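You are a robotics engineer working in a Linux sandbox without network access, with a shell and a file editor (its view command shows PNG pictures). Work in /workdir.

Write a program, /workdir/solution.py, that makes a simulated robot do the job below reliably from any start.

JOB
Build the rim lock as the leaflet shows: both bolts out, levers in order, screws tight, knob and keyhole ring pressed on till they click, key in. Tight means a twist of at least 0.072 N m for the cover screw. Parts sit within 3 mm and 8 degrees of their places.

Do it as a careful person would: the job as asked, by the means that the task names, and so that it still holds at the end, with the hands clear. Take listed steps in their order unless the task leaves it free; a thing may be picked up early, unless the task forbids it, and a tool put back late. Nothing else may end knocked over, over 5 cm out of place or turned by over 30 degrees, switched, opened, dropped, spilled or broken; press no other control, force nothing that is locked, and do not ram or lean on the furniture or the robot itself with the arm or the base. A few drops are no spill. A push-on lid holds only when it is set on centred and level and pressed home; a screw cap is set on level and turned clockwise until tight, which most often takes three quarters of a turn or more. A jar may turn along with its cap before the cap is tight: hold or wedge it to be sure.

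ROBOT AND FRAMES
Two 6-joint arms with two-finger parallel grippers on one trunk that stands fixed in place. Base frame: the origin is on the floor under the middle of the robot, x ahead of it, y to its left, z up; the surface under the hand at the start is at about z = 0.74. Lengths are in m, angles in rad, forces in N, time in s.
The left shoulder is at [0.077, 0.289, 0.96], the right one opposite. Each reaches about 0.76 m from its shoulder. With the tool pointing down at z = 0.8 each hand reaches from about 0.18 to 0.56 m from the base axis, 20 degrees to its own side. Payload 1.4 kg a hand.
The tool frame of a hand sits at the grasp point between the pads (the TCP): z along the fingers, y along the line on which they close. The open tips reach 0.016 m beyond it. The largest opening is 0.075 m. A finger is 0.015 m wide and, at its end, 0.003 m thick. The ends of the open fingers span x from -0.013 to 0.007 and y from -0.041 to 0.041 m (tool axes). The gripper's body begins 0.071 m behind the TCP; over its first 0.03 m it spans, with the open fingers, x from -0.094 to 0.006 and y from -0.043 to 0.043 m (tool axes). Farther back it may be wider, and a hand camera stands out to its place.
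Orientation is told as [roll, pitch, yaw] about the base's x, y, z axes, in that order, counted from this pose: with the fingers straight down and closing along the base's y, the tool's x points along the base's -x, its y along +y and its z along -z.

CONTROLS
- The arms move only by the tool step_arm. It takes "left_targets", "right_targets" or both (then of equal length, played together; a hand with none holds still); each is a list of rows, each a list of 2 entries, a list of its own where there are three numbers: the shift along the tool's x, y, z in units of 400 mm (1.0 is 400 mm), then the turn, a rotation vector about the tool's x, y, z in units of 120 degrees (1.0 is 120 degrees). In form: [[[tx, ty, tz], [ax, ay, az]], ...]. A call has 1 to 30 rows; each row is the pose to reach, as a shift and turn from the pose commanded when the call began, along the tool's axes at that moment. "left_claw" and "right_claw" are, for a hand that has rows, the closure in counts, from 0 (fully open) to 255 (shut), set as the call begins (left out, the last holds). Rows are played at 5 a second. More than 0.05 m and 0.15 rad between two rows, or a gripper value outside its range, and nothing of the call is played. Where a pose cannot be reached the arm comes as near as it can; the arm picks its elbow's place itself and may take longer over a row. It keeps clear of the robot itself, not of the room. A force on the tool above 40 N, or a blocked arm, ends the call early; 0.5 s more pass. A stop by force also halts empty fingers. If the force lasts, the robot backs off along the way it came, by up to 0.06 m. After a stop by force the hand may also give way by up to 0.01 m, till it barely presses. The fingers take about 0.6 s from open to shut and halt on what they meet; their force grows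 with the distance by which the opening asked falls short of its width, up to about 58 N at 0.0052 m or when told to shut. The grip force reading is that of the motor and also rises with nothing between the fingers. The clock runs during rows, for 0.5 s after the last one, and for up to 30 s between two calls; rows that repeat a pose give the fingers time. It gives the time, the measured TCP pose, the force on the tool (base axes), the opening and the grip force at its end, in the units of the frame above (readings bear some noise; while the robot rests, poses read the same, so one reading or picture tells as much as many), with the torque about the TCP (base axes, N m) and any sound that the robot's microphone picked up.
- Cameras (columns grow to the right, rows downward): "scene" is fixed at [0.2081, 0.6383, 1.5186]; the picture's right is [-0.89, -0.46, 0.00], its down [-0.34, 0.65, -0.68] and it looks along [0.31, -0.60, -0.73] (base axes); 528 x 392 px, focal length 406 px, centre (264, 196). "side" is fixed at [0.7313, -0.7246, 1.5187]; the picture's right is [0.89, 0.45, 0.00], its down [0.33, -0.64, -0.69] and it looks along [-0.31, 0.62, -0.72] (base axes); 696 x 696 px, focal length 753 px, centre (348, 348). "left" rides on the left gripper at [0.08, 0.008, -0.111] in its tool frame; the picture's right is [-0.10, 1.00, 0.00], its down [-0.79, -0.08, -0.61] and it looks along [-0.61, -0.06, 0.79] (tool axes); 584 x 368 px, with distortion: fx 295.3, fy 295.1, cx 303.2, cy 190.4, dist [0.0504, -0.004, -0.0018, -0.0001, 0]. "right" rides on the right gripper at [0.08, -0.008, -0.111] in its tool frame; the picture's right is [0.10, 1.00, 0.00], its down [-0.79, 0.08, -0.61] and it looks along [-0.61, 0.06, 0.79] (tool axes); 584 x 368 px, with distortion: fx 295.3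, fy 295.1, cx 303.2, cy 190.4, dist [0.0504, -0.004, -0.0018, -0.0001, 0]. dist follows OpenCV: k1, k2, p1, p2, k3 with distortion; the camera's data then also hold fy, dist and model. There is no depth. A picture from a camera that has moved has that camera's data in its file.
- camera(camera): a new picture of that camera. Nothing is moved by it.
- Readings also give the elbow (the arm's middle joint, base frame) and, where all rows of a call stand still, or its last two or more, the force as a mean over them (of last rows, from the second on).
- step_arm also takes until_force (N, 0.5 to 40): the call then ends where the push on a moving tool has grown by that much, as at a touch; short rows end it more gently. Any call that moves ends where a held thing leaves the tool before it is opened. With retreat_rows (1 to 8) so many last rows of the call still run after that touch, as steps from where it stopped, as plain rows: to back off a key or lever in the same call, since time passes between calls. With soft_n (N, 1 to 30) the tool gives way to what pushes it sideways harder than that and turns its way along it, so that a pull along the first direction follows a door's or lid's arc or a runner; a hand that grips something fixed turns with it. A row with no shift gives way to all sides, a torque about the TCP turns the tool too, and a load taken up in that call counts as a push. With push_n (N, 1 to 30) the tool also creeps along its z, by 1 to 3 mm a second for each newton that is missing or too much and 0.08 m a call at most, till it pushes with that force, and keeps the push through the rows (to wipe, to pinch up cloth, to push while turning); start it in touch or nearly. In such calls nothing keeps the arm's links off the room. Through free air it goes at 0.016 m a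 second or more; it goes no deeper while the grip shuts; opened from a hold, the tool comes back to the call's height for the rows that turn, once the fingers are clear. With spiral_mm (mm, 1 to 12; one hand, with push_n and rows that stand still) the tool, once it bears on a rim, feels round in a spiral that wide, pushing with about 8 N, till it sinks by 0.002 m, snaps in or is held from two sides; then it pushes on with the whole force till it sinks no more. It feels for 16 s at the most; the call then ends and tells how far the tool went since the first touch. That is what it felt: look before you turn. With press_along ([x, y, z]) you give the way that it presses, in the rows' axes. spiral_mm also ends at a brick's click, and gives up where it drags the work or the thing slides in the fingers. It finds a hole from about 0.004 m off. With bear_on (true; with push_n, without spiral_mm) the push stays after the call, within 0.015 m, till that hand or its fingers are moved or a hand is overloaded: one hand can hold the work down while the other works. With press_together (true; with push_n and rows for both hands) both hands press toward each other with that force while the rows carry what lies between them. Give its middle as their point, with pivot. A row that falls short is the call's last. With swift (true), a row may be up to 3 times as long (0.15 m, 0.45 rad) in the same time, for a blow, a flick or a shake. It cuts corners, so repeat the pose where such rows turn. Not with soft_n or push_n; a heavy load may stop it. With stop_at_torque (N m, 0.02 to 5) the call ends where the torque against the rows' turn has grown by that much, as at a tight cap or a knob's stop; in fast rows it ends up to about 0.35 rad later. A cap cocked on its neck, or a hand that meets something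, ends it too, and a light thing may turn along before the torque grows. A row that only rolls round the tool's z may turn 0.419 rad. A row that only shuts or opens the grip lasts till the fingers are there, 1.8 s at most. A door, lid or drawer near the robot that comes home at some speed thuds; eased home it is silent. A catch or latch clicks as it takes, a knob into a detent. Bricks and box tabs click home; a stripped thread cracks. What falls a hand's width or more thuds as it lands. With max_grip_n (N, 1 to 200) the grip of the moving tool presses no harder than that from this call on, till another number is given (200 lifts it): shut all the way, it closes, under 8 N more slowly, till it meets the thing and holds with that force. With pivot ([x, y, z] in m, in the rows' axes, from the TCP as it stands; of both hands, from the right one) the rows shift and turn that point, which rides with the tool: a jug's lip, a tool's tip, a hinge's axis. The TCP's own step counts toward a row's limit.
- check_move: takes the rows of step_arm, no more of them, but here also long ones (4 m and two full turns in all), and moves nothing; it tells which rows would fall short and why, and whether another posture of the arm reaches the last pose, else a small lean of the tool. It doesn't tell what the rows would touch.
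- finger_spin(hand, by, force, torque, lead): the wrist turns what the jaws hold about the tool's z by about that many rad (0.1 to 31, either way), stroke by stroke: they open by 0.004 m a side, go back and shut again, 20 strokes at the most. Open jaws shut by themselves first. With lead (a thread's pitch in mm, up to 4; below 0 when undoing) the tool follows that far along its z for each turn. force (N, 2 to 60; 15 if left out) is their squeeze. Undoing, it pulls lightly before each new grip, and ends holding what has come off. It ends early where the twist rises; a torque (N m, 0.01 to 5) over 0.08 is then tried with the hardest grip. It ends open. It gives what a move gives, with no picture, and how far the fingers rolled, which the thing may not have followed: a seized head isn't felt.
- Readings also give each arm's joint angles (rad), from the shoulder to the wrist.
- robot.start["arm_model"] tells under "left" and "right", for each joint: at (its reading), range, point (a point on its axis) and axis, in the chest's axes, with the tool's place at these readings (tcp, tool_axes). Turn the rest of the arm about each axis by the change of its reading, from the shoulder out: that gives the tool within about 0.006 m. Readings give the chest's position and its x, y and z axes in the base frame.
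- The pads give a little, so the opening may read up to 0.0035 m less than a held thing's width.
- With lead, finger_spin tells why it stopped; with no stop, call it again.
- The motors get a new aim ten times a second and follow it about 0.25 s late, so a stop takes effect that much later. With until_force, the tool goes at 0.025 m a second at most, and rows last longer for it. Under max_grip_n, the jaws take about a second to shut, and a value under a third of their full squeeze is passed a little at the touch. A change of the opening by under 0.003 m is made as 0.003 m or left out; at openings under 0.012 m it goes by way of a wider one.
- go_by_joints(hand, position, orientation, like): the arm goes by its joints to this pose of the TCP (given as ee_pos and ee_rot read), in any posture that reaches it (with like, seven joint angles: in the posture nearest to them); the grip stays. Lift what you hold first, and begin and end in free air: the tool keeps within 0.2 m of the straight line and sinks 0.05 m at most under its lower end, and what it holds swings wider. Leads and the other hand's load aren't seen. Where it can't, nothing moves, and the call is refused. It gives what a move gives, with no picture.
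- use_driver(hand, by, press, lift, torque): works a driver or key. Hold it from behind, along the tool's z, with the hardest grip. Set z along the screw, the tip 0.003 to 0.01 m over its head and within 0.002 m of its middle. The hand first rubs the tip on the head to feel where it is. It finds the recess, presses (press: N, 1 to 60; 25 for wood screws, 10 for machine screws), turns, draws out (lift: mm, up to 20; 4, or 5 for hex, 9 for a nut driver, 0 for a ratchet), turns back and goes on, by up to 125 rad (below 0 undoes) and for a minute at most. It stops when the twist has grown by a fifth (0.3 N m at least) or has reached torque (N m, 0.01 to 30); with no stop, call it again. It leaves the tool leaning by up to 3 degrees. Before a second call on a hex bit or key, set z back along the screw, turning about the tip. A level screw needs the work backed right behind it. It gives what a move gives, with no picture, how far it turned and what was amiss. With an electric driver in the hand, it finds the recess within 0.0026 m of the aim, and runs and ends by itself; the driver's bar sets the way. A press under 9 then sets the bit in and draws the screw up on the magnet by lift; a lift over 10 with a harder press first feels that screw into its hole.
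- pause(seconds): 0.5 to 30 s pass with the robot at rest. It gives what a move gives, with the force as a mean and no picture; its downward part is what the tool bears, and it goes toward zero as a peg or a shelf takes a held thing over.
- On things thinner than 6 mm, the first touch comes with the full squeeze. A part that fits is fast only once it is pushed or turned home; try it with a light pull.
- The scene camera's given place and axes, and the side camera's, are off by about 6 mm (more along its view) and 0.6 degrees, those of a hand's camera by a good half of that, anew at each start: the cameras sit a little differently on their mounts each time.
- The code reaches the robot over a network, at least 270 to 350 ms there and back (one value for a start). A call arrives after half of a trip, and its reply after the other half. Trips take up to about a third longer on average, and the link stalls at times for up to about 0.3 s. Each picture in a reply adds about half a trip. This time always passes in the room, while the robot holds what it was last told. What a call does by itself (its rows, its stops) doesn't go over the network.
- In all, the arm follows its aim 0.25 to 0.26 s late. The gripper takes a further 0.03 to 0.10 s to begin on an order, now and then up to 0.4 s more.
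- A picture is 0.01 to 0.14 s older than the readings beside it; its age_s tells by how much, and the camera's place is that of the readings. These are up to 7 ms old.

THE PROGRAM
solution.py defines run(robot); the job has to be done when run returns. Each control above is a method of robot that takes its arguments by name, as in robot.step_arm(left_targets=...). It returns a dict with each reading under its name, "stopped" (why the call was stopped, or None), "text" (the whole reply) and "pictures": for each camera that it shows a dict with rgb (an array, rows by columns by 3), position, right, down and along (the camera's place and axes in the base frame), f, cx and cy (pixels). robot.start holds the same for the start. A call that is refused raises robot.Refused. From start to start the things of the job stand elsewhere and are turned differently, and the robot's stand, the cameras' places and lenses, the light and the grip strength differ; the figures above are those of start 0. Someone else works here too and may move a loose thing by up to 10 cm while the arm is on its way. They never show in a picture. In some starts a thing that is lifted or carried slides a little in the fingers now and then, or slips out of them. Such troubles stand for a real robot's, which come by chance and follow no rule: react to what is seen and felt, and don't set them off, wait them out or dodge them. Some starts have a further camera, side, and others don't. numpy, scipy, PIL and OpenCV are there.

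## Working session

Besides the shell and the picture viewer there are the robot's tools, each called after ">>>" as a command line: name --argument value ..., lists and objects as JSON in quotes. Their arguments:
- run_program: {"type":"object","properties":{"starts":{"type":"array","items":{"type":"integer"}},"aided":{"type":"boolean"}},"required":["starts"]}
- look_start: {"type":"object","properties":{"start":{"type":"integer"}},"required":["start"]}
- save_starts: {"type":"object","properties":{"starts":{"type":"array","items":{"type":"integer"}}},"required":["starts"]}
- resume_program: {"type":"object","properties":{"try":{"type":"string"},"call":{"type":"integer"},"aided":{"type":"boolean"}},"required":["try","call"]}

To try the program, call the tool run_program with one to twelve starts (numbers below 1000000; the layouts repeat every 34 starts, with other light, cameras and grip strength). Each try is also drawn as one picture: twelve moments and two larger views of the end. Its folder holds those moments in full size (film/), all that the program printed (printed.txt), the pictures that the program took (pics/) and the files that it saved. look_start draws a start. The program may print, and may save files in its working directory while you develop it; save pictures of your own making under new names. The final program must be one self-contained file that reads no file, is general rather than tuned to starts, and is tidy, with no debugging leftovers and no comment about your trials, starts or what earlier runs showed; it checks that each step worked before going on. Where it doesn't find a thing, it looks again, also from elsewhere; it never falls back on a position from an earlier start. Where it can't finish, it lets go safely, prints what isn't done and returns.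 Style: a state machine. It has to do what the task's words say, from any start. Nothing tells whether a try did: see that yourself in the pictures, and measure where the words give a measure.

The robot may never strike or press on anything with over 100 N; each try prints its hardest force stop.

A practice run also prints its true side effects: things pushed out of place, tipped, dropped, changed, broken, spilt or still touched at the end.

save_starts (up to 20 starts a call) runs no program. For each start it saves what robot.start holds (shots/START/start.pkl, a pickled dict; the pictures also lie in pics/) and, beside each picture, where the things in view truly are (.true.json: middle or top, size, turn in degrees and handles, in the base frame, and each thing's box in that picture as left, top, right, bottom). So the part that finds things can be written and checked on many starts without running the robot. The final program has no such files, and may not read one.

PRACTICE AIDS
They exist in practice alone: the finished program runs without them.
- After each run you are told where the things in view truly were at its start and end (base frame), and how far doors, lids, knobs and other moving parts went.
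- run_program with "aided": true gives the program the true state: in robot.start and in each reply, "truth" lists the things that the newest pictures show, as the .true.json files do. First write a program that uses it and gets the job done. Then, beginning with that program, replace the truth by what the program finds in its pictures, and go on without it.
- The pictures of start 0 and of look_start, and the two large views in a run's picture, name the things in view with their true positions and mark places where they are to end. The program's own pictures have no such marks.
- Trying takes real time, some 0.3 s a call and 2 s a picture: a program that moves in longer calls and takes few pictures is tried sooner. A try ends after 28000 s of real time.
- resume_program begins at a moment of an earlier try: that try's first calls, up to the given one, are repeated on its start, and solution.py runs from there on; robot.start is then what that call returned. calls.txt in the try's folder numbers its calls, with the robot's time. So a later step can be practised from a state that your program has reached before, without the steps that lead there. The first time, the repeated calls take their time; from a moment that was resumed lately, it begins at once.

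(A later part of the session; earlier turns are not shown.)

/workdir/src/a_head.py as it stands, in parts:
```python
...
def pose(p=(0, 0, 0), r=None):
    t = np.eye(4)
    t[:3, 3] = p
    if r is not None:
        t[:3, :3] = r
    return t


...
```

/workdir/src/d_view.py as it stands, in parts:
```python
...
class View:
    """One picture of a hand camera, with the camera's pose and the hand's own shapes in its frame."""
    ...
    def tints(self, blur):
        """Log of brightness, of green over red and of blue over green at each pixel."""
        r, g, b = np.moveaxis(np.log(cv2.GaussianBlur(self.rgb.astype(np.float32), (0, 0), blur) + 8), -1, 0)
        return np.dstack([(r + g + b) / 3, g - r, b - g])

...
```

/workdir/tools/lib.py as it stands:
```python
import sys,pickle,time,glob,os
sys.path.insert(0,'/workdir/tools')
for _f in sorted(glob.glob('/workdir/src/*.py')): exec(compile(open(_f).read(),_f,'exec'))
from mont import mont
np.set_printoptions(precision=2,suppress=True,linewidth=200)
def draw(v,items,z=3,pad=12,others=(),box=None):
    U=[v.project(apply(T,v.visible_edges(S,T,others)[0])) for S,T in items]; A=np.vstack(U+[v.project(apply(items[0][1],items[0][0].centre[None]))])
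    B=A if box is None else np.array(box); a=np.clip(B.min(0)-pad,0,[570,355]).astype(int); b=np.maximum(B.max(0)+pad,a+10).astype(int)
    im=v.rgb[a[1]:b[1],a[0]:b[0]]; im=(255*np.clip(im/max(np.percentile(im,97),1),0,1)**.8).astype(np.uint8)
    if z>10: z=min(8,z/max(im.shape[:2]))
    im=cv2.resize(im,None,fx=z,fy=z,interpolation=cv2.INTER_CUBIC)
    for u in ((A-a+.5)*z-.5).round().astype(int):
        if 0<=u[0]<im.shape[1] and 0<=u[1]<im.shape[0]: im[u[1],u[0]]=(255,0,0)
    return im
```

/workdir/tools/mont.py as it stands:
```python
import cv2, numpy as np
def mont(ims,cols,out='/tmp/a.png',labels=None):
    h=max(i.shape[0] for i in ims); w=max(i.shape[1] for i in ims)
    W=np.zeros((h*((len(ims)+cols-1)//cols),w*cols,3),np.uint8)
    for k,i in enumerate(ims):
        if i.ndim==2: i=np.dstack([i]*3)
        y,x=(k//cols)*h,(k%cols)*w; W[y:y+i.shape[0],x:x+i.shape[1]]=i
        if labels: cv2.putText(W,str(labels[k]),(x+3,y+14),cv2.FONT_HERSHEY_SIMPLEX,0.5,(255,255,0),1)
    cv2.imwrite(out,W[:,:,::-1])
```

View /tmp/a.png

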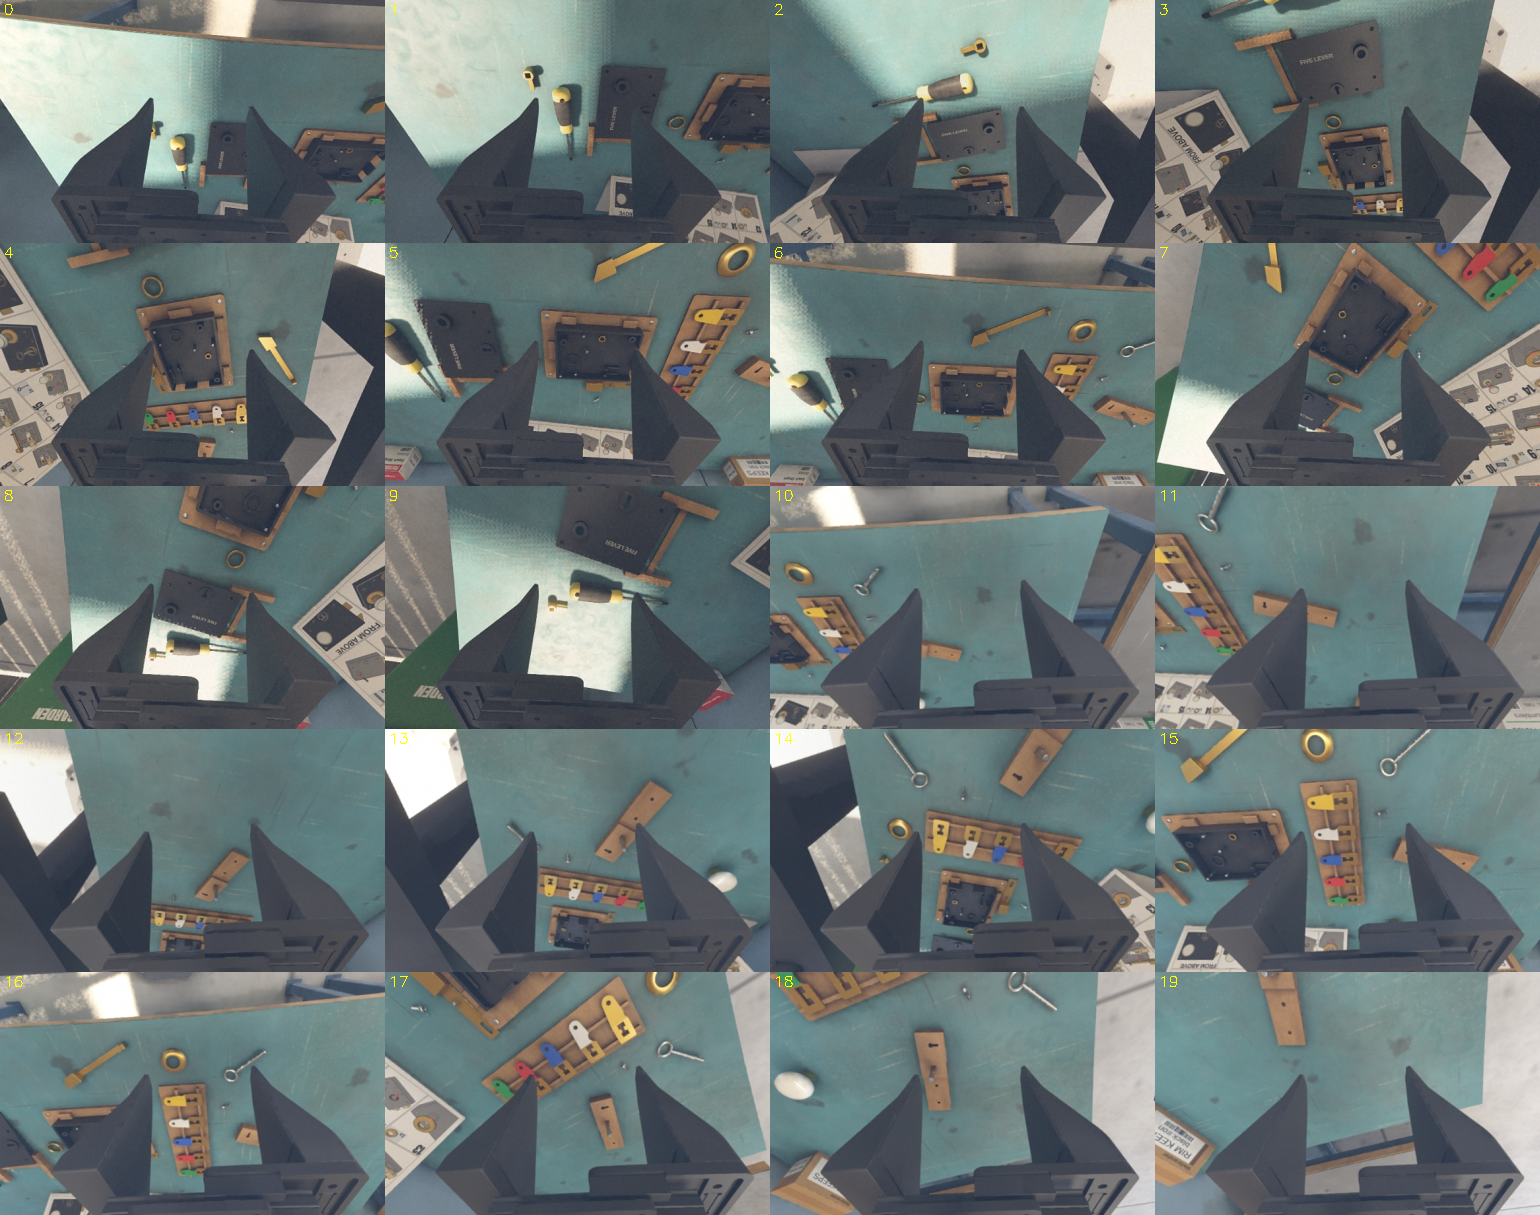

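```bash
cd /workdir; cat > /tmp/t.py <<'E'
import sys; sys.path.insert(0,"/workdir/tools")
from lib import *
st,L=pickle.load(open('/workdir/runs/011_start9/log.pkl','rb'))
def rel(rgb):
    v=View(dict(L[0][1],rgb=rgb),pose()); t=v.tints(1.0); m=(t[...,1]>0.1)&(t[...,2]<0.6*t[...,1]+0.02); m[170:]=0; return t,np.median(t[m],axis=0),m.mean()
for l in L[:20:3]: print(rel(l[1]['rgb'])[1:])
for n in range(0,34,2):
    s=pickle.load(open(f'/workdir/shots/{n}/start.pkl','rb')); out=[]
    for side in('left','right'):
        t,m,f=rel(s['pictures'][side]['rgb']); out+=[*m,*(np.median(t[270:290,170:200].reshape(-1,3),0)-m)]
    print(n,np.array(out))
t,m,_=rel(L[15][1]['rgb'])
for name,(u,v) in dict(yellow=(158,75),gate=(183,68),white=(167,105),blue=(173,130),red=(180,153),green=(180,172),wood=(165,90),case=(70,110),rose=(152,15),latch=(38,40),key=(228,30),finger=(90,180)).items(): print(name,t[int(v/.66),int(u/.66)]-m)
E
python /tmp/t.py
```

```text
(array([4.71, 0.2 , 0.  ], dtype=float32), np.float64(0.1733314100655152))
(array([ 4.68,  0.19, -0.  ], dtype=float32), np.float64(0.28603800625372244))
(array([4.71, 0.2 , 0.  ], dtype=float32), np.float64(0.26579716349017274))
(array([4.61, 0.21, 0.02], dtype=float32), np.float64(0.21747971262656343))
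(array([4.81, 0.21, 0.  ], dtype=float32), np.float64(0.36320912745681955))
(array([ 4.92,  0.19, -0.  ], dtype=float32), np.float64(0.3583234067897558))
(array([4.9, 0.2, 0. ], dtype=float32), np.float64(0.3171484142346635))
0 [ 4.99  0.2   0.04 -0.66 -0.12  0.15  4.78  0.22  0.05 -0.62 -0.07  0.15]
2 [ 5.    0.25  0.05 -0.71 -0.07  0.14  4.93  0.27  0.07 -0.68 -0.12  0.15]
4 [ 4.93  0.22 -0.   -0.6  -0.1   0.14  5.03  0.2  -0.01 -0.61 -0.16  0.12]
6 [ 4.99  0.18 -0.05 -0.59 -0.14  0.14  4.91  0.18 -0.02 -0.61 -0.14  0.13]
8 [ 4.93  0.25 -0.01 -0.59 -0.12  0.16  4.94  0.24  0.03 -0.54 -0.16  0.12]
10 [ 4.88  0.2   0.01 -0.58 -0.12  0.14  4.83  0.2  -0.01 -0.62 -0.07  0.17]
12 [ 5.1   0.25 -0.   -0.58 -0.16  0.13  4.83  0.26  0.03 -0.67 -0.11  0.13]
14 [ 4.88  0.17 -0.01 -0.63 -0.11  0.14  4.81  0.24  0.03 -0.65 -0.1   0.17]
16 [ 4.85  0.23  0.07 -0.46 -0.13  0.11  4.87  0.24  0.05 -0.4  -0.18  0.09]
18 [ 4.85  0.16 -0.03 -0.52 -0.13  0.15  4.91  0.18 -0.01 -0.46 -0.12  0.13]
20 [ 4.96  0.21 -0.03 -0.67 -0.06  0.18  5.    0.26  0.04 -0.74 -0.11  0.17]
22 [ 4.9   0.24  0.01 -0.61 -0.11  0.16  4.94  0.21  0.   -0.57 -0.16  0.13]
24 [ 5.04  0.13 -0.06 -0.61 -0.12  0.17  5.08  0.2  -0.03 -0.51 -0.19  0.09]
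26 [ 4.89  0.2   0.   -0.56 -0.13  0.15  4.76  0.14 -0.02 -0.57 -0.13  0.15]
28 [ 4.93  0.24 -0.02 -0.59 -0.14  0.17  4.99  0.18 -0.03 -0.6  -0.09  0.18]
30 [ 4.85  0.2  -0.01 -0.63 -0.11  0.18  4.77  0.25  0.01 -0.53 -0.11  0.17]
32 [ 5.03  0.25  0.04 -0.57 -0.1   0.13  4.13  0.24  0.04 -0.62 -0.18  0.1 ]
yellow [-0.46 -0.39 -0.33]
gate [-0.05 -0.41 -0.39]
white [ 0.39 -0.23 -0.05]
blue [-0.16  0.11  0.46]
red [-0.15 -1.06  0.06]
green [-0.32  0.46 -0.34]
wood [-0.06 -0.43 -0.2 ]
case [-0.45 -0.15  0.12]
rose [ 0.17 -0.32 -0.39]
latch [ 0.07 -0.37 -0.41]
key [ 0.03 -0.1  -0.03]
finger [-0.41 -0.13  0.12]
```

```bash
cd /workdir && ls -la . src tools runs && wc -l src/*.py && cat src/a_head.py src/b_shape.py
```

```text
.:
total 76
drwxr-xr-x  9 agent agent  4096 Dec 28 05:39 .
drwxr-xr-x 22 root  root   4096 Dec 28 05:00 ..
drwxr-xr-x  2 agent agent  4096 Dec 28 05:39 dev
drwxr-xr-x  2 agent agent  4096 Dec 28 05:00 pics
drwxr-xr-x 11 agent agent  4096 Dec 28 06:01 runs
drwxr-xr-x 36 agent agent  4096 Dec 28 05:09 shots
-rw-r--r--  1 agent agent 38453 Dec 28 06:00 solution.py
drwxr-xr-x  2 agent agent  4096 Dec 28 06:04 src
drwxr-xr-x  3 agent agent  4096 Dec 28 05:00 start0
drwxr-xr-x  2 agent agent  4096 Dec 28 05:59 tools

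runs:
total 44
drwxr-xr-x 11 agent agent 4096 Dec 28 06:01 .
drwxr-xr-x  9 agent agent 4096 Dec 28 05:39 ..
drwxr-xr-x  4 agent agent 4096 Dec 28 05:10 003_start0
drwxr-xr-x  4 agent agent 4096 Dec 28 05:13 004_start0
drwxr-xr-x  4 agent agent 4096 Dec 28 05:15 005_start0
drwxr-xr-x  4 agent agent 4096 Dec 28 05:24 006_start0
drwxr-xr-x  4 agent agent 4096 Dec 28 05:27 007_start0
drwxr-xr-x  4 agent agent 4096 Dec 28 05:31 008_start0
drwxr-xr-x  4 agent agent 4096 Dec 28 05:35 009_start0
drwxr-xr-x  4 agent agent 4096 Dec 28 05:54 010_start1
drwxr-xr-x  4 agent agent 4096 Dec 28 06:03 011_start9

src:
total 60
drwxr-xr-x 2 agent agent  4096 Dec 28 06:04 .
drwxr-xr-x 9 agent agent  4096 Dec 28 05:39 ..
-rw-r--r-- 1 agent agent  1789 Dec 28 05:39 a_head.py
-rw-r--r-- 1 agent agent 10109 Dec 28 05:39 b_shape.py
-rw-r--r-- 1 agent agent  4193 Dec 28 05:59 c_shapes.py
-rw-r--r-- 1 agent agent  6184 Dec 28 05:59 d_view.py
-rw-r--r-- 1 agent agent  3689 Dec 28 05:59 d_wfit.py
-rw-r--r-- 1 agent agent  3351 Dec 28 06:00 e_kin.py
-rw-r--r-- 1 agent agent  8285 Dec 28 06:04 f_arm.py

tools:
total 52
drwxr-xr-x 2 agent agent 4096 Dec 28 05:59 .
drwxr-xr-x 9 agent agent 4096 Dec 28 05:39 ..
-rw-r--r-- 1 agent agent 4372 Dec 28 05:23 ba.py
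-rw-r--r-- 1 agent agent 3631 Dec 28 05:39 dimfit.py
-rw-r--r-- 1 agent agent  842 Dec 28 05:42 fitparts.py
-rw-r--r-- 1 agent agent 1671 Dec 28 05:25 kinfit.py
-rw-r--r-- 1 agent agent  937 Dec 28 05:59 lib.py
-rw-r--r-- 1 agent agent  483 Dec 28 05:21 mont.py
-rw-r--r-- 1 agent agent 1851 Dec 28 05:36 ortho.py
-rw-r--r-- 1 agent agent 2136 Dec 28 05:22 sfm.py
-rw-r--r-- 1 agent agent  777 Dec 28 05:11 stats.py
-rw-r--r-- 1 agent agent  565 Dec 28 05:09 truth.py
   82 src/a_head.py
  227 src/b_shape.py
   72 src/c_shapes.py
  115 src/d_view.py
   68 src/d_wfit.py
   64 src/e_kin.py
  171 src/f_arm.py
  799 total
"""Builds the rim lock with two arms, guided by the hand cameras.

Lengths are in millimetres and poses are 4x4 matrices in the robot's base frame.
"""
import itertools
from dataclasses import dataclass, field

import cv2
import numpy as np
from scipy import ndimage
from scipy.spatial import ConvexHull
from scipy.spatial.transform import Rotation

TABLE = 740.0
X, Y, Z = np.eye(3)
HAND_DOWN = np.diag([-1.0, 1.0, -1.0])


class Setback(Exception):
    """A step did not work out; the state machine may try it again."""


# ---------------------------------------------------------------- poses

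def unit(v):
    return v / (np.linalg.norm(v, axis=-1, keepdims=True) + 1e-12)


def rot(vector):
    return Rotation.from_rotvec(vector).as_matrix()


def turn(axis, degrees):
    return rot(np.asarray(axis) * np.radians(degrees))


def rotvec(matrix):
    return Rotation.from_matrix(matrix).as_rotvec()


def pose(p=(0, 0, 0), r=None):
    t = np.eye(4)
    t[:3, 3] = p
    if r is not None:
        t[:3, :3] = r
    return t


def flat(x, y, z, yaw=0.0):
    return pose((x, y, z), turn(Z, yaw))


def inv(t):
    return pose(-t[:3, :3].T @ t[:3, 3], t[:3, :3].T)


def apply(t, points):
    return np.asarray(points) @ t[:3, :3].T + t[:3, 3]


def shifted(t, by):
    return pose(t[:3, 3] + by, t[:3, :3])


def nudged(t, twist, about):
    """Shifts t by twist[:3] and turns it by twist[3:] round the point `about`."""
    r = rot(twist[3:])
    return pose(about + twist[:3] + r @ (t[:3, 3] - about), r @ t[:3, :3])


def angle_between(a, b):
    return np.degrees(np.linalg.norm(rotvec(a[:3, :3] @ b[:3, :3].T)))


def heading(v):
    return np.degrees(np.arctan2(v[1], v[0]))


def sigmas(shift, degrees):
    return np.r_[np.ones(3) * shift, np.radians(np.ones(3) * degrees)]


# ---------------------------------------------------------------- solid shapes

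def arc(x, y, radius, start=0, end=360):
    count = max(3, int(abs(end - start) / 15) + 1)
    angles = np.radians(np.linspace(start, end, count))
    points = np.c_[x + radius * np.cos(angles), y + radius * np.sin(angles)]
    return [tuple(p) for p in (points[:-1] if abs(end - start) == 360 else points)]


def rect(x0, x1, y0, y1, radius=0.0):
    if not radius:
        return [(x0, y0), (x1, y0), (x1, y1), (x0, y1)]
    r = radius
    return (arc(x0 + r, y0 + r, r, 180, 270) + arc(x1 - r, y0 + r, r, 270, 360)
            + arc(x1 - r, y1 - r, r, 0, 90) + arc(x0 + r, y1 - r, r, 90, 180))


def encloses(loop, u, v):
    inside = np.zeros(np.broadcast(u, v).shape, bool)
    for (u0, v0), (u1, v1) in zip(loop, np.roll(loop, -1, 0)):
        if v0 != v1:
            inside ^= ((v0 > v) != (v1 > v)) & (u < u0 + (v - v0) * (u1 - u0) / (v1 - v0))
    return inside


def sides(loop):
    """Yields each side of a loop with its outward normal and that of the side before."""
    ends = np.roll(loop, -1, 0)
    normals = unit((ends - loop)[:, ::-1] * (1, -1))
    return zip(loop, ends, normals, np.roll(normals, 1, 0))


def between(a, b, spacing=1.0):
    count = max(1, round(np.linalg.norm(b - a) / spacing))
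    return a + (b - a) * ((np.arange(count) + 0.5) / count)[:, None]


def crease(a, b, normal, other):
    """Rows of point, tangent and the normals of the two faces that meet there."""
    a, b = np.asarray(a, float), np.asarray(b, float)
    return [np.r_[p, unit(b - a), normal, other] for p in between(a, b)]


class Prism:
    """An outline (anticlockwise) with holes, drawn out along z."""

    def __init__(self, outline, z0, z1, holes=()):
        self.loops = [np.array(outline, float)] + [np.array(h, float)[::-1] for h in holes]
        self.low = np.r_[self.loops[0].min(0), z0]
        self.high = np.r_[self.loops[0].max(0), z1]

    def contains(self, x, y, z):
        inside = np.logical_xor.reduce([encloses(loop, x, y) for loop in self.loops])
        return inside & (z > self.low[2]) & (z < self.high[2])

    def creases(self):
        z0, z1 = self.low[2], self.high[2]
        rows = []
        for a, b, normal, before in itertools.chain(*map(sides, self.loops)):
            rows += crease([*a, z1], [*b, z1], [*normal, 0], Z)
            rows += crease([*a, z0], [*b, z0], [*normal, 0], -Z)
            if normal @ before < 0.8:
                rows += crease([*a, z0], [*a, z1], [*normal, 0], [*before, 0])
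        return rows

    def horizon(self, eye):
        return np.zeros((0, 9))


class Lathe:
    """A profile of (radius, z), anticlockwise, swept round an upright axis."""

    def __init__(self, profile, x=0.0, y=0.0):
        self.profile = np.array(profile, float)
        self.centre = np.array([x, y, 0.0])
        radius = self.profile[:, 0].max()
        self.low = self.centre + (-radius, -radius, self.profile[:, 1].min())
        self.high = self.centre + (radius, radius, self.profile[:, 1].max())
        self.skin = np.array([[*p, *normal] for a, b, normal, _ in sides(self.profile)
                              for p in between(a, b) if abs(normal[0]) > 0.05 and p[0] > 0])

    def contains(self, x, y, z):
        return encloses(self.profile, np.hypot(x - self.centre[0], y - self.centre[1]) + 1e-6, z)

    def creases(self):
        rows = []
        for (radius, z), _, normal, before in sides(self.profile):
            if radius > 0 and normal @ before < 0.85:
                for a in np.linspace(0, 2 * np.pi, int(6.3 * radius) + 1, endpoint=False):
                    out = np.array([np.cos(a), np.sin(a), 0])
                    rows.append(np.r_[self.centre + out * radius + Z * z, -out[1], out[0], 0,
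                                      out * normal[0] + Z * normal[1], out * before[0] + Z * before[1]])
        return rows

    def horizon(self, eye):
        """Rows of point, tangent and normal where the surface turns away from the eye."""
        eye = eye - self.centre
        radius, z, n_out, n_up = self.skin.T
        cosine = (radius * n_out + (z - eye[2]) * n_up) / (n_out * (np.hypot(*eye[:2]) + 1e-6))
        keep = np.tile(np.abs(cosine) < 1, 2)
        swing = np.arccos(np.clip(cosine, -1, 1))
        a = (np.arctan2(eye[1], eye[0]) + np.r_[swing, -swing])[keep]
        radius, z, n_out, n_up = np.tile(self.skin, (2, 1))[keep].T[..., None]
        out = np.c_[np.cos(a), np.sin(a), 0 * a]
        points, normals = out * radius + Z * z, out * n_out + Z * n_up
        return np.c_[points + self.centre, unit(np.cross(normals, points - eye)), normals]


class Wire:
    """A round wire along a line of closely spaced points."""

    def __init__(self, points, radius):
        self.points, self.radius = np.array(points), radius
        self.low, self.high = self.points.min(0) - radius, self.points.max(0) + radius

    def contains(self, x, y, z):
        return np.any([(x - a) ** 2 + (y - b) ** 2 + (z - c) ** 2 < self.radius ** 2
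                       for a, b, c in self.points], axis=0)

    def creases(self):
        return []

    def horizon(self, eye):
        along = unit(np.gradient(self.points, axis=0))
        normals = unit(np.cross(along, eye - self.points))
        return np.vstack([np.c_[self.points + s * self.radius * normals, along, s * normals] for s in (1, -1)])


class Hull:
    """The convex hull of some points."""

    def __init__(self, points):
        self.hull = ConvexHull(points)
        self.low, self.high = self.hull.min_bound, self.hull.max_bound

    def contains(self, x, y, z):
        return np.all([a * x + b * y + c * z + d < 0 for a, b, c, d in self.hull.equations], axis=0)

    def creases(self):
        rows, hull = [], self.hull
        for i, neighbours in enumerate(hull.neighbors):
            for k, j in enumerate(neighbours):
                if i < j and hull.equations[i, :3] @ hull.equations[j, :3] < 0.85:
                    a, b = hull.points[np.delete(hull.simplices[i], k)]
                    rows += crease(a, b, hull.equations[i, :3], hull.equations[j, :3])
        return rows

    def horizon(self, eye):
        return np.zeros((0, 9))


def box(x0, x1, y0, y1, z0, z1):
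    return Prism(rect(x0, x1, y0, y1), z0, z1)


def post(x, y, radius, z0, z1, bore=0.0, chamfer=0.0):
    top = [(radius, z1 - chamfer), (radius - chamfer, z1)] if chamfer else [(radius, z1)]
    return Lathe([(bore, z0), (radius, z0), *top, (bore, z1)], x, y)


class Shape:
    """A union of solids: its edges for the cameras, its voxels for hiding and clearance."""
    VOXEL = 0.5
    REACH = 12

    def __init__(self, *solids):
        self.solids = solids
        self.low = np.min([s.low for s in solids], axis=0)
        self.high = np.max([s.high for s in solids], axis=0)
        self.centre = (self.low + self.high) / 2
        self.radius = np.linalg.norm(self.high - self.centre)
        self.origin = np.floor(self.low) - 1
        self.voxels = np.zeros((np.ceil(self.high + 1 - self.origin) / self.VOXEL).astype(int), bool)
        for solid in solids:
            first, last = (((v - self.origin) / self.VOXEL).astype(int) for v in (solid.low, solid.high))
            block = tuple(slice(a, b + 1) for a, b in zip(first, last))
            self.voxels[block] |= solid.contains(*[o + (i + 0.5) * self.VOXEL
                                                   for o, i in zip(self.origin, np.ogrid[block])])
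        self.creases = self._outer_creases()
        coarse = np.pad(self.voxels[::2, ::2, ::2], self.REACH)
        self.gaps = (ndimage.distance_transform_edt(~coarse) - 0.5).astype(np.float16)
        skin = np.argwhere(coarse & ~ndimage.binary_erosion(coarse)) - self.REACH + 0.25 + self.origin
        self.skin = skin[np.unique(skin // 3, axis=0, return_index=True)[1]]

    def _outer_creases(self):
        """Keeps the ridges and furrows of the union and drops the seams between solids."""
        rows = np.array([row for solid in self.solids for row in solid.creases()]).reshape(-1, 12)
        points, a, b = rows[:, :3], rows[:, 6:9], rows[:, 9:]
        across, out = unit(a - b), unit(a + b)
        filled = [np.any([s.contains(*(points + 0.2 * d).T) for s in self.solids], axis=0)
                  for d in (out, across, -across)]
        ridge = ~filled[0] & ~filled[1] & ~filled[2]
        furrow_a, furrow_b = filled[0] & ~filled[1] & filled[2], filled[0] & filled[1] & ~filled[2]
        rows[furrow_a, 9:] *= -1
        rows[furrow_b, 6:9] *= -1
        return rows[ridge | furrow_a | furrow_b]

    def edges(self, eye):
        """Rows of point, tangent and outward direction of the edges that face the eye."""
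        c = self.creases
        sight = unit(eye - c[:, :3])
        facing = np.maximum((c[:, 6:9] * sight).sum(1), (c[:, 9:] * sight).sum(1)) > 0.03
        c = c[facing]
        return np.vstack([np.c_[c[:, :6], unit(c[:, 6:9] + c[:, 9:])]] + [s.horizon(eye) for s in self.solids])

    def hides(self, points, eye):
        """Tells which of the points the shape hides from the eye."""
        sight = unit(eye - points) + 1e-9
        spans = (np.array([self.low, self.high])[:, None] - points) / sight
        enter, leave = np.maximum(spans.min(0).max(1), 0.5), spans.max(0).min(1)
        hidden = enter < leave
        if hidden.any():
            steps = np.arange(0, (leave - enter)[hidden].max(), 0.8)
            depth = np.minimum(enter[hidden, None] + steps, leave[hidden, None])
            cells = (points[hidden, None] - self.origin + sight[hidden, None] * depth[..., None]) / self.VOXEL
            hidden[hidden] = self.voxels[tuple(cells.astype(np.int32).T)].any(0)
        return hidden

    def gap(self, points):
        """Distance of each point from the shape, cut off at REACH."""
        cells = np.rint(points - self.origin + self.REACH - 0.25).astype(int)
        near = ((cells >= 0) & (cells < self.gaps.shape)).all(-1)
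        gaps = np.full(near.shape, float(self.REACH))
        gaps[near] = np.minimum(self.gaps[tuple(cells[near].T)], self.REACH)
        return gaps
```

```bash
cd /workdir && cat src/c_shapes.py src/d_view.py src/d_wfit.py
```

```text
# ---------------------------------------------------------------- the things on the bench
# The case's frame has its origin on the table, x toward the bolts and y toward the keyhole.

PIVOT, HUB, KEYHOLE, RING_SEAT = (-18, 12), (-44, -18), (8, 33), (8, 37)
SCREW_HOLES, DOWELS = ((-60, 30), (58, 43)), ((-26, 46), (-66, -46))
LATCH_LINE, FLOOR, RIM, LID = -38, 12, 31, 34


def case_shape():
    wall = (arc(73, 54, 2, 0, 90) + arc(-73, 54, 2, 90, 180) + arc(-73, -54, 2, 180, 270) + arc(73, -54, 2, 270, 360)
            + [(75, -48.9), (71, -48.9), (71, -52), (-71, -52), (-71, 52), (71, 52), (71, 24.9), (75, 24.9)])
    solids = [Prism(rect(-100, 100, -75, 75, 5), 0, 8), box(-89, -77, -20, 20, 8, 16),
              Prism(rect(-75, 75, -56, 56, 2), 8, FLOOR), Prism(wall, FLOOR, RIM), box(71, 75, -27.1, -0.9, FLOOR, RIM),
              post(*PIVOT, 2.7, FLOOR, 30.5, chamfer=0.6), post(-35.6, -48, 2, FLOOR, 26),
              post(*KEYHOLE, 6, FLOOR, 17, bore=3.9), post(*HUB, 12, FLOOR, 16, bore=10)]
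    solids += [post(*xy, 5.9, FLOOR, RIM, bore=2.7) for xy in SCREW_HOLES]
    solids += [post(*xy, 2.4, FLOOR, 35.2, chamfer=0.6) for xy in DOWELS]
    for s in (1, -1):
        solids += [box(x, x + 24, *sorted((s * 57.4, s * 70.2)), 8, 16) for x in (-64, 40)]
        solids += [box(26, 50, *sorted((LATCH_LINE + s * 6.8, LATCH_LINE + s * 10)), FLOOR, 19.5),
                   box(20, 26, *sorted((LATCH_LINE + s * 5.4, LATCH_LINE + s * 10)), FLOOR, 27)]
    return Shape(*solids)


def cover_shape():
    keyhole = arc(*KEYHOLE, 3.95, 127, 413) + [(10.4, 45.6), (5.6, 45.6)]
    holes = [arc(*xy, 3.1) for xy in SCREW_HOLES + DOWELS] + [keyhole, arc(*HUB, 6.25)]
    return Shape(Prism(rect(-75, 75, -56, 56, 2), 0, 3, holes), post(*HUB, 11.9, 3, 14.5, bore=6.25),
                 Prism(arc(*RING_SEAT, 11.9), 3, 7.2, [keyhole]))


def lever_shape():
    outline = (arc(0, 0, 9.5, 98, 262) + [(32.5, -14)] + arc(61, -11, 3, 270, 360) + arc(61, 11, 3, 0, 90)
               + [(33.5, 14), (30, 10.2), (26.5, 9.2), (23, 10.2), (20.3, 12.3)])
    return Shape(Prism(outline, 0, 3, [arc(0, 0, 3.35), rect(34.3, 41.8, -5.6, 5.6), rect(48.3, 56, -5.6, 5.6)]))


def key_shape():
    a = np.linspace(0, 2 * np.pi, 76)
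    return Shape(post(0, 0, 3, 0, 63), box(-1.5, 1.5, 0, 11, 5.7, 17.7),
                 Wire(np.c_[14.2 * np.sin(a), 0 * a, 73.5 - 9.7 * np.cos(a)], 1.8))


def knob_shape():
    a = np.radians(np.linspace(-90, 90, 25))
    return Shape(post(0, 0, 11.2, 0, 30), Lathe(np.c_[24.4 * np.cos(a), 32.3 + 16 * np.sin(a)]))


def finger_shape(side):
    """One finger with its pad at y = 0; the sections are z, x from, x to, y from, y to."""
    sections = [(16, -6.8, 5.1, 0, 2.8), (-11.6, -27.1, 6.3, 0, 6.7), (-50, -63.5, 6.3, 3, 22.5)]
    corners = [[(x, side * y, z) for x in (x0, x1) for y in (y0, y1)] for z, x0, x1, y0, y1 in sections]
    return Shape(*[Hull(a + b) for a, b in zip(corners, corners[1:])])


CASE, COVER, LEVER, KEY, KNOB = case_shape(), cover_shape(), lever_shape(), key_shape(), knob_shape()
RACK = Shape(box(-18, 72, -145, 145, 0, 6), box(14.8, 19.2, -140, 140, 6, 14), box(55, 59.5, -140, 140, 6, 14))
STAND = Shape(box(-60, 20, -22, 22, 0, 18), box(20, 100.5, -22, 22, 0, 11))
DEADBOLT = Shape(Prism(rect(-9.5, 70.5, -10, 10), 0, 3, [arc(0, 0, 3.6, 90, 270) + arc(13.5, 0, 3.6, -90, 90)]),
                 box(70.5, 106.6, -12, 12, 0, 16), box(49.8, 53.8, -2, 2, 3, 19))
LATCH = Shape(box(0, 5.2, -5, 5, 0, 15.5), box(5.2, 110.5, -5, 5, 0, 3.5),
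              Prism([(110.5, -10), (132.4, -10), (144.5, 6), (144.5, 10), (110.5, 10)], 0, 16))
FOLLOWER = Shape(post(0, 0, 8.9, 0, 18, bore=7), Prism(arc(0, 0, 8), 0, 18, [rect(-4.5, 4.5, -4.5, 4.5)]),
                 box(8, 31, -3.5, 3.5, 7, 12))
SPRING = Shape(post(0, 0, 6, -13.5, 13.5))
SCREW = Shape(post(0, 0, 2.45, 0, 14), post(0, 0, 4.4, 14, 17.8, chamfer=0.6))
SPINDLE = Shape(box(-4, 4, -4, 4, 0, 34), post(0, 0, 3.85, 34, 54, chamfer=1))
ROSE = Shape(Lathe([(12.45, 0), (23, 0), (23, 2.2), (20.9, 4.9), (17, 7.2), (12.45, 7.6)]))
RING = Shape(post(0, 0, 16, 0, 9, bore=12.7))
FINGERS = {side: finger_shape(side) for side in (1, -1)}
PALM = Shape(box(-94, 9, -46, 46, -100, -50))
# ---------------------------------------------------------------- pictures and edge fitting

def sample(image, uv):
    """Bilinear samples of an image at an array of pixel positions."""
    count = uv[..., 0].size
    grid = np.zeros((count // 1024 + 1, 1024, 2), np.float32)
    grid.reshape(-1, 2)[:count] = uv.reshape(-1, 2)
    values = cv2.remap(image, grid, None, cv2.INTER_LINEAR, borderMode=cv2.BORDER_REPLICATE)
    return values.reshape(-1, *image.shape[2:])[:count].reshape(uv.shape[:-1] + image.shape[2:])


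class View:
    """One picture of a hand camera, with the camera's pose and the hand's own shapes in its frame."""
    COLOURS = np.array([[0.3, 0.55, 0.15], [0.6, -0.6, 0.0], [0.4, 0.4, -0.8]], np.float32)

    def __init__(self, picture, camera, hand=()):
        self.rgb = picture["rgb"]
        self.focal = np.array([picture["f"], picture["fy"]])
        self.middle = np.array([picture["cx"], picture["cy"]]) - 0.5
        self.distortion = np.array(picture["dist"])
        self.camera = camera
        self.hand = hand
        self._slopes = {}

    @property
    def eye(self):
        return self.camera[:3, 3]

    def project(self, points):
        """Pixel positions; points out of sight land far outside the picture."""
        local = (points - self.eye) @ self.camera[:3, :3]
        xy = local[..., :2] / np.maximum(local[..., 2:], 1e-3)
        xy = np.clip(xy, -2, 2)
        x, y = xy[..., 0], xy[..., 1]
        k1, k2, p1, p2 = self.distortion[:4]
        r = x * x + y * y
        skew = np.stack([2 * p1 * x * y + p2 * (r + 2 * x * x), p1 * (r + 2 * y * y) + 2 * p2 * x * y], -1)
        return (xy * (1 + k1 * r + k2 * r * r)[..., None] + skew) * self.focal + self.middle

    def rays(self, uv):
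        """Directions, in the camera's axes, of some pixels."""
        xy = cv2.undistortPoints(((uv - self.middle) / self.focal)[:, None], np.eye(3), self.distortion)
        return np.c_[xy[:, 0], np.ones(len(uv))]

    def shows(self, uv, margin=3):
        return ((uv > margin) & (uv < np.array(self.rgb.shape[1::-1]) - 1 - margin)).all(-1)

    def tints(self, blur):
        """Log of brightness, of green over red and of blue over green at each pixel."""
        r, g, b = np.moveaxis(np.log(cv2.GaussianBlur(self.rgb.astype(np.float32), (0, 0), blur) + 8), -1, 0)
        return np.dstack([(r + g + b) / 3, g - r, b - g])

    def slopes(self, cue, coarse):
        """Gradients as a tensor per pixel, scaled so that the picture's grain is about 1.

        The cue "shade" takes brightness and colour, "tint" only the table's green, which
        passes over the highlights on steel.
        """
        if (cue, coarse) not in self._slopes:
            if cue == "shade":
                image = cv2.GaussianBlur(self.rgb.astype(np.float32), (0, 0), 0.7) @ self.COLOURS.T
                least = 0.004 * cv2.GaussianBlur(image[..., 0], (0, 0), 4)[..., None] + 0.1
            else:
                image, least = self.tints(0.9)[..., 1:] * np.float32([1, 0]), 0.002
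            gx, gy = (cv2.Scharr(image, cv2.CV_32F, *d) / 32 for d in ((1, 0), (0, 1)))
            scale = np.hypot(1.5 * np.median(np.abs(gx[:150:2, ::2]), axis=(0, 1)), least).astype(np.float32) * 1.7
            gx, gy = gx / scale, gy / scale
            tensor = np.dstack([(gx * gx).sum(2), (gx * gy).sum(2), (gy * gy).sum(2)])
            if coarse:
                tensor = cv2.GaussianBlur(tensor / (1 + (tensor[..., :1] + tensor[..., 2:]) / 30), (0, 0), 1.0)
            self._slopes[cue, coarse] = tensor
        return self._slopes[cue, coarse]

    def contrast(self, uv, normals, cue, coarse=False):
        """Strength of the edge that runs across each normal, less that of one along it."""
        xx, xy, yy = np.moveaxis(sample(self.slopes(cue, coarse), uv), -1, 0)
        u, v = np.moveaxis(normals.astype(np.float32), -1, 0)
        across = np.maximum(xx * (u * u) + xy * (2 * u * v) + yy * (v * v), 0)
        return np.maximum(np.sqrt(across) - np.sqrt(np.maximum(xx + yy - across, 0)), 0)

    def sees(self, points, things=()):
        """Tells which points lie in the picture, hidden neither by the hand nor by the things."""
        seen = self.shows(self.project(points))
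        for shape, where in [*((s, self.camera @ t) for s, t in self.hand), *things]:
            back = inv(where)
            seen[seen] = ~shape.hides(apply(back, points[seen]), apply(back, self.eye))
        return seen

    def visible_edges(self, shape, where, others=(), most=10000):
        """Points and tangents, in the shape's frame, of its edges that this picture shows."""
        rows = shape.edges(apply(inv(where), self.eye))
        rows = rows[::len(rows) // most + 1]
        probes = apply(where, rows[:, :3] + 0.5 * rows[:, 6:])
        rows = rows[self.sees(probes, [(shape, where), *others]) & (probes[:, 2] > TABLE - 3)]
        return rows[:, :3], rows[:, 3:6]

    def outline(self, points, tangents):
        """Pixel positions, unit normals and lengths in pixels of edge pieces."""
        uv = self.project(points)
        along = self.project(points + tangents) - uv
        return uv, unit(along[..., ::-1] * (1, -1)), np.linalg.norm(along, axis=-1)

    def edge_offsets(self, uv, normals, spread, cue):
        """How far along each normal the picture's nearest edge lies, and how far to trust it."""
        steps = np.arange(-np.ceil(2.5 * spread + 1), np.ceil(2.5 * spread + 1) + 0.1, 0.5)
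        across = normals[:, None]
        line, along = uv[:, None] + across * steps[:, None], across[..., ::-1] * (1, -1)
        profile = sum(self.contrast(line + s * along, across, cue) for s in (-1, 0, 1)) / 3
        before, here, after = profile[:, :-4], profile[:, 2:-2], profile[:, 4:]
        peak = (here >= profile[:, 1:-3]) & (here > profile[:, 3:-1]) & (here > np.maximum(before, after))
        offsets = steps[2:-2] + 0.5 * (after - before) / np.maximum(2 * here - before - after, 1e-6)
        votes = peak * np.sqrt(here) * here ** 2 / (here ** 2 + 6) * np.exp(-0.5 * (offsets / spread) ** 2)
        return (votes * np.where(peak, offsets, 0)).sum(1) / (votes.sum(1) + 1e-9), votes.sum(1) / (votes.sum(1) + 0.7)



def twist_about(frame, twist):
    """The motion, in the base frame, of a twist given in the axes of `frame`."""
    return frame @ pose(twist[:3], rot(twist[3:])) @ inv(frame)


def pixel_motion(view, points, frame):
    """How the points' pixels move with each of the six parts of a twist."""
    axes = frame[:3, :3].T
    moves = [*axes, *np.cross(axes[:, None], points - frame[:3, 3])]
    uv = view.project(points)
    return np.stack([(view.project(points + 1e-3 * move) - uv) * 1e3 for move in moves], -1)


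class Match:
    """Lays a shape's edges over those in some pictures."""

    def __init__(self, views, shape, others=(), cue="shade"):
        self.views, self.shape, self.others, self.cue = views, shape, others, cue

    def _edges(self, where, most):
        """For each picture, up to `most` of the visible edge pieces in the shape's own frame."""
        for view in self.views:
            points, tangents = view.visible_edges(self.shape, where, self.others, most)
            if len(points) > 5:
                yield view, points, tangents

    def search(self, guess, frame, *ranges):
        """The best of the poses on a grid of twists (six ranges, in mm and degrees) about `frame`."""
        twists = np.array(list(itertools.product(*ranges))) * sigmas(1, 1)
        total = -1e-4 * np.linalg.norm(twists, axis=1)
        for view, points, tangents in self._edges(guess, 500):
            points, tangents = apply(guess, points), tangents @ guess[:3, :3].T
            uv, normals, lengths = view.outline(points, tangents)
            motion = pixel_motion(view, points, frame).reshape(-1, 6)
            for chunk in np.array_split(np.arange(len(twists)), len(twists) // 2000 + 1):
                moved = uv + (twists[chunk] @ motion.T).reshape(len(chunk), -1, 2)
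                contrast = view.contrast(moved, normals, self.cue, coarse=True)
                total[chunk] += (contrast / (contrast + 2)) @ np.minimum(lengths, 1.5)
        return twist_about(frame, twists[total.argmax()]) @ guess

    def refine(self, guess, frame, doubt, spreads=(2.5, 1.5, 1, 0.7, 0.7)):
        """Least-squares pose near the guess; `doubt` holds the guess's spread in the axes of `frame`."""
        twist, where = np.zeros(6), guess
        for step, spread in enumerate(spreads):
            if step in (0, len(spreads) - 2):
                edges = list(self._edges(where, 2500))
            normal, pull = np.diag(doubt ** -2.0), -twist / doubt ** 2
            for view, points, tangents in edges:
                points = apply(where, points)
                uv, normals, lengths = view.outline(points, tangents @ where[:3, :3].T)
                offsets, trust = view.edge_offsets(uv, normals, spread, self.cue)
                rows = np.einsum("nik,ni->nk", pixel_motion(view, points, frame), normals)
                weights = trust * np.minimum(lengths, 1.5) / (2 + spread ** 2)
                normal += (rows.T * weights) @ rows
                pull += rows.T @ (weights * offsets)
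            twist += np.linalg.solve(normal, pull * (1.5 if step < len(spreads) - 1 else 1))
            where = twist_about(frame, twist) @ guess
        return where

    def score(self, where):
        """The share, from 0 to 1, of the shape's visible edges that the pictures bear out."""
        found, expected = 0.0, 15.0
        for view, points, tangents in self._edges(where, 1500):
            uv, normals, lengths = view.outline(apply(where, points), tangents @ where[:3, :3].T)
            found += view.edge_offsets(uv, normals, 0.7, self.cue)[1] @ np.minimum(lengths, 1.5)
            expected += np.minimum(lengths, 1.5).sum()
        return found / expected
```

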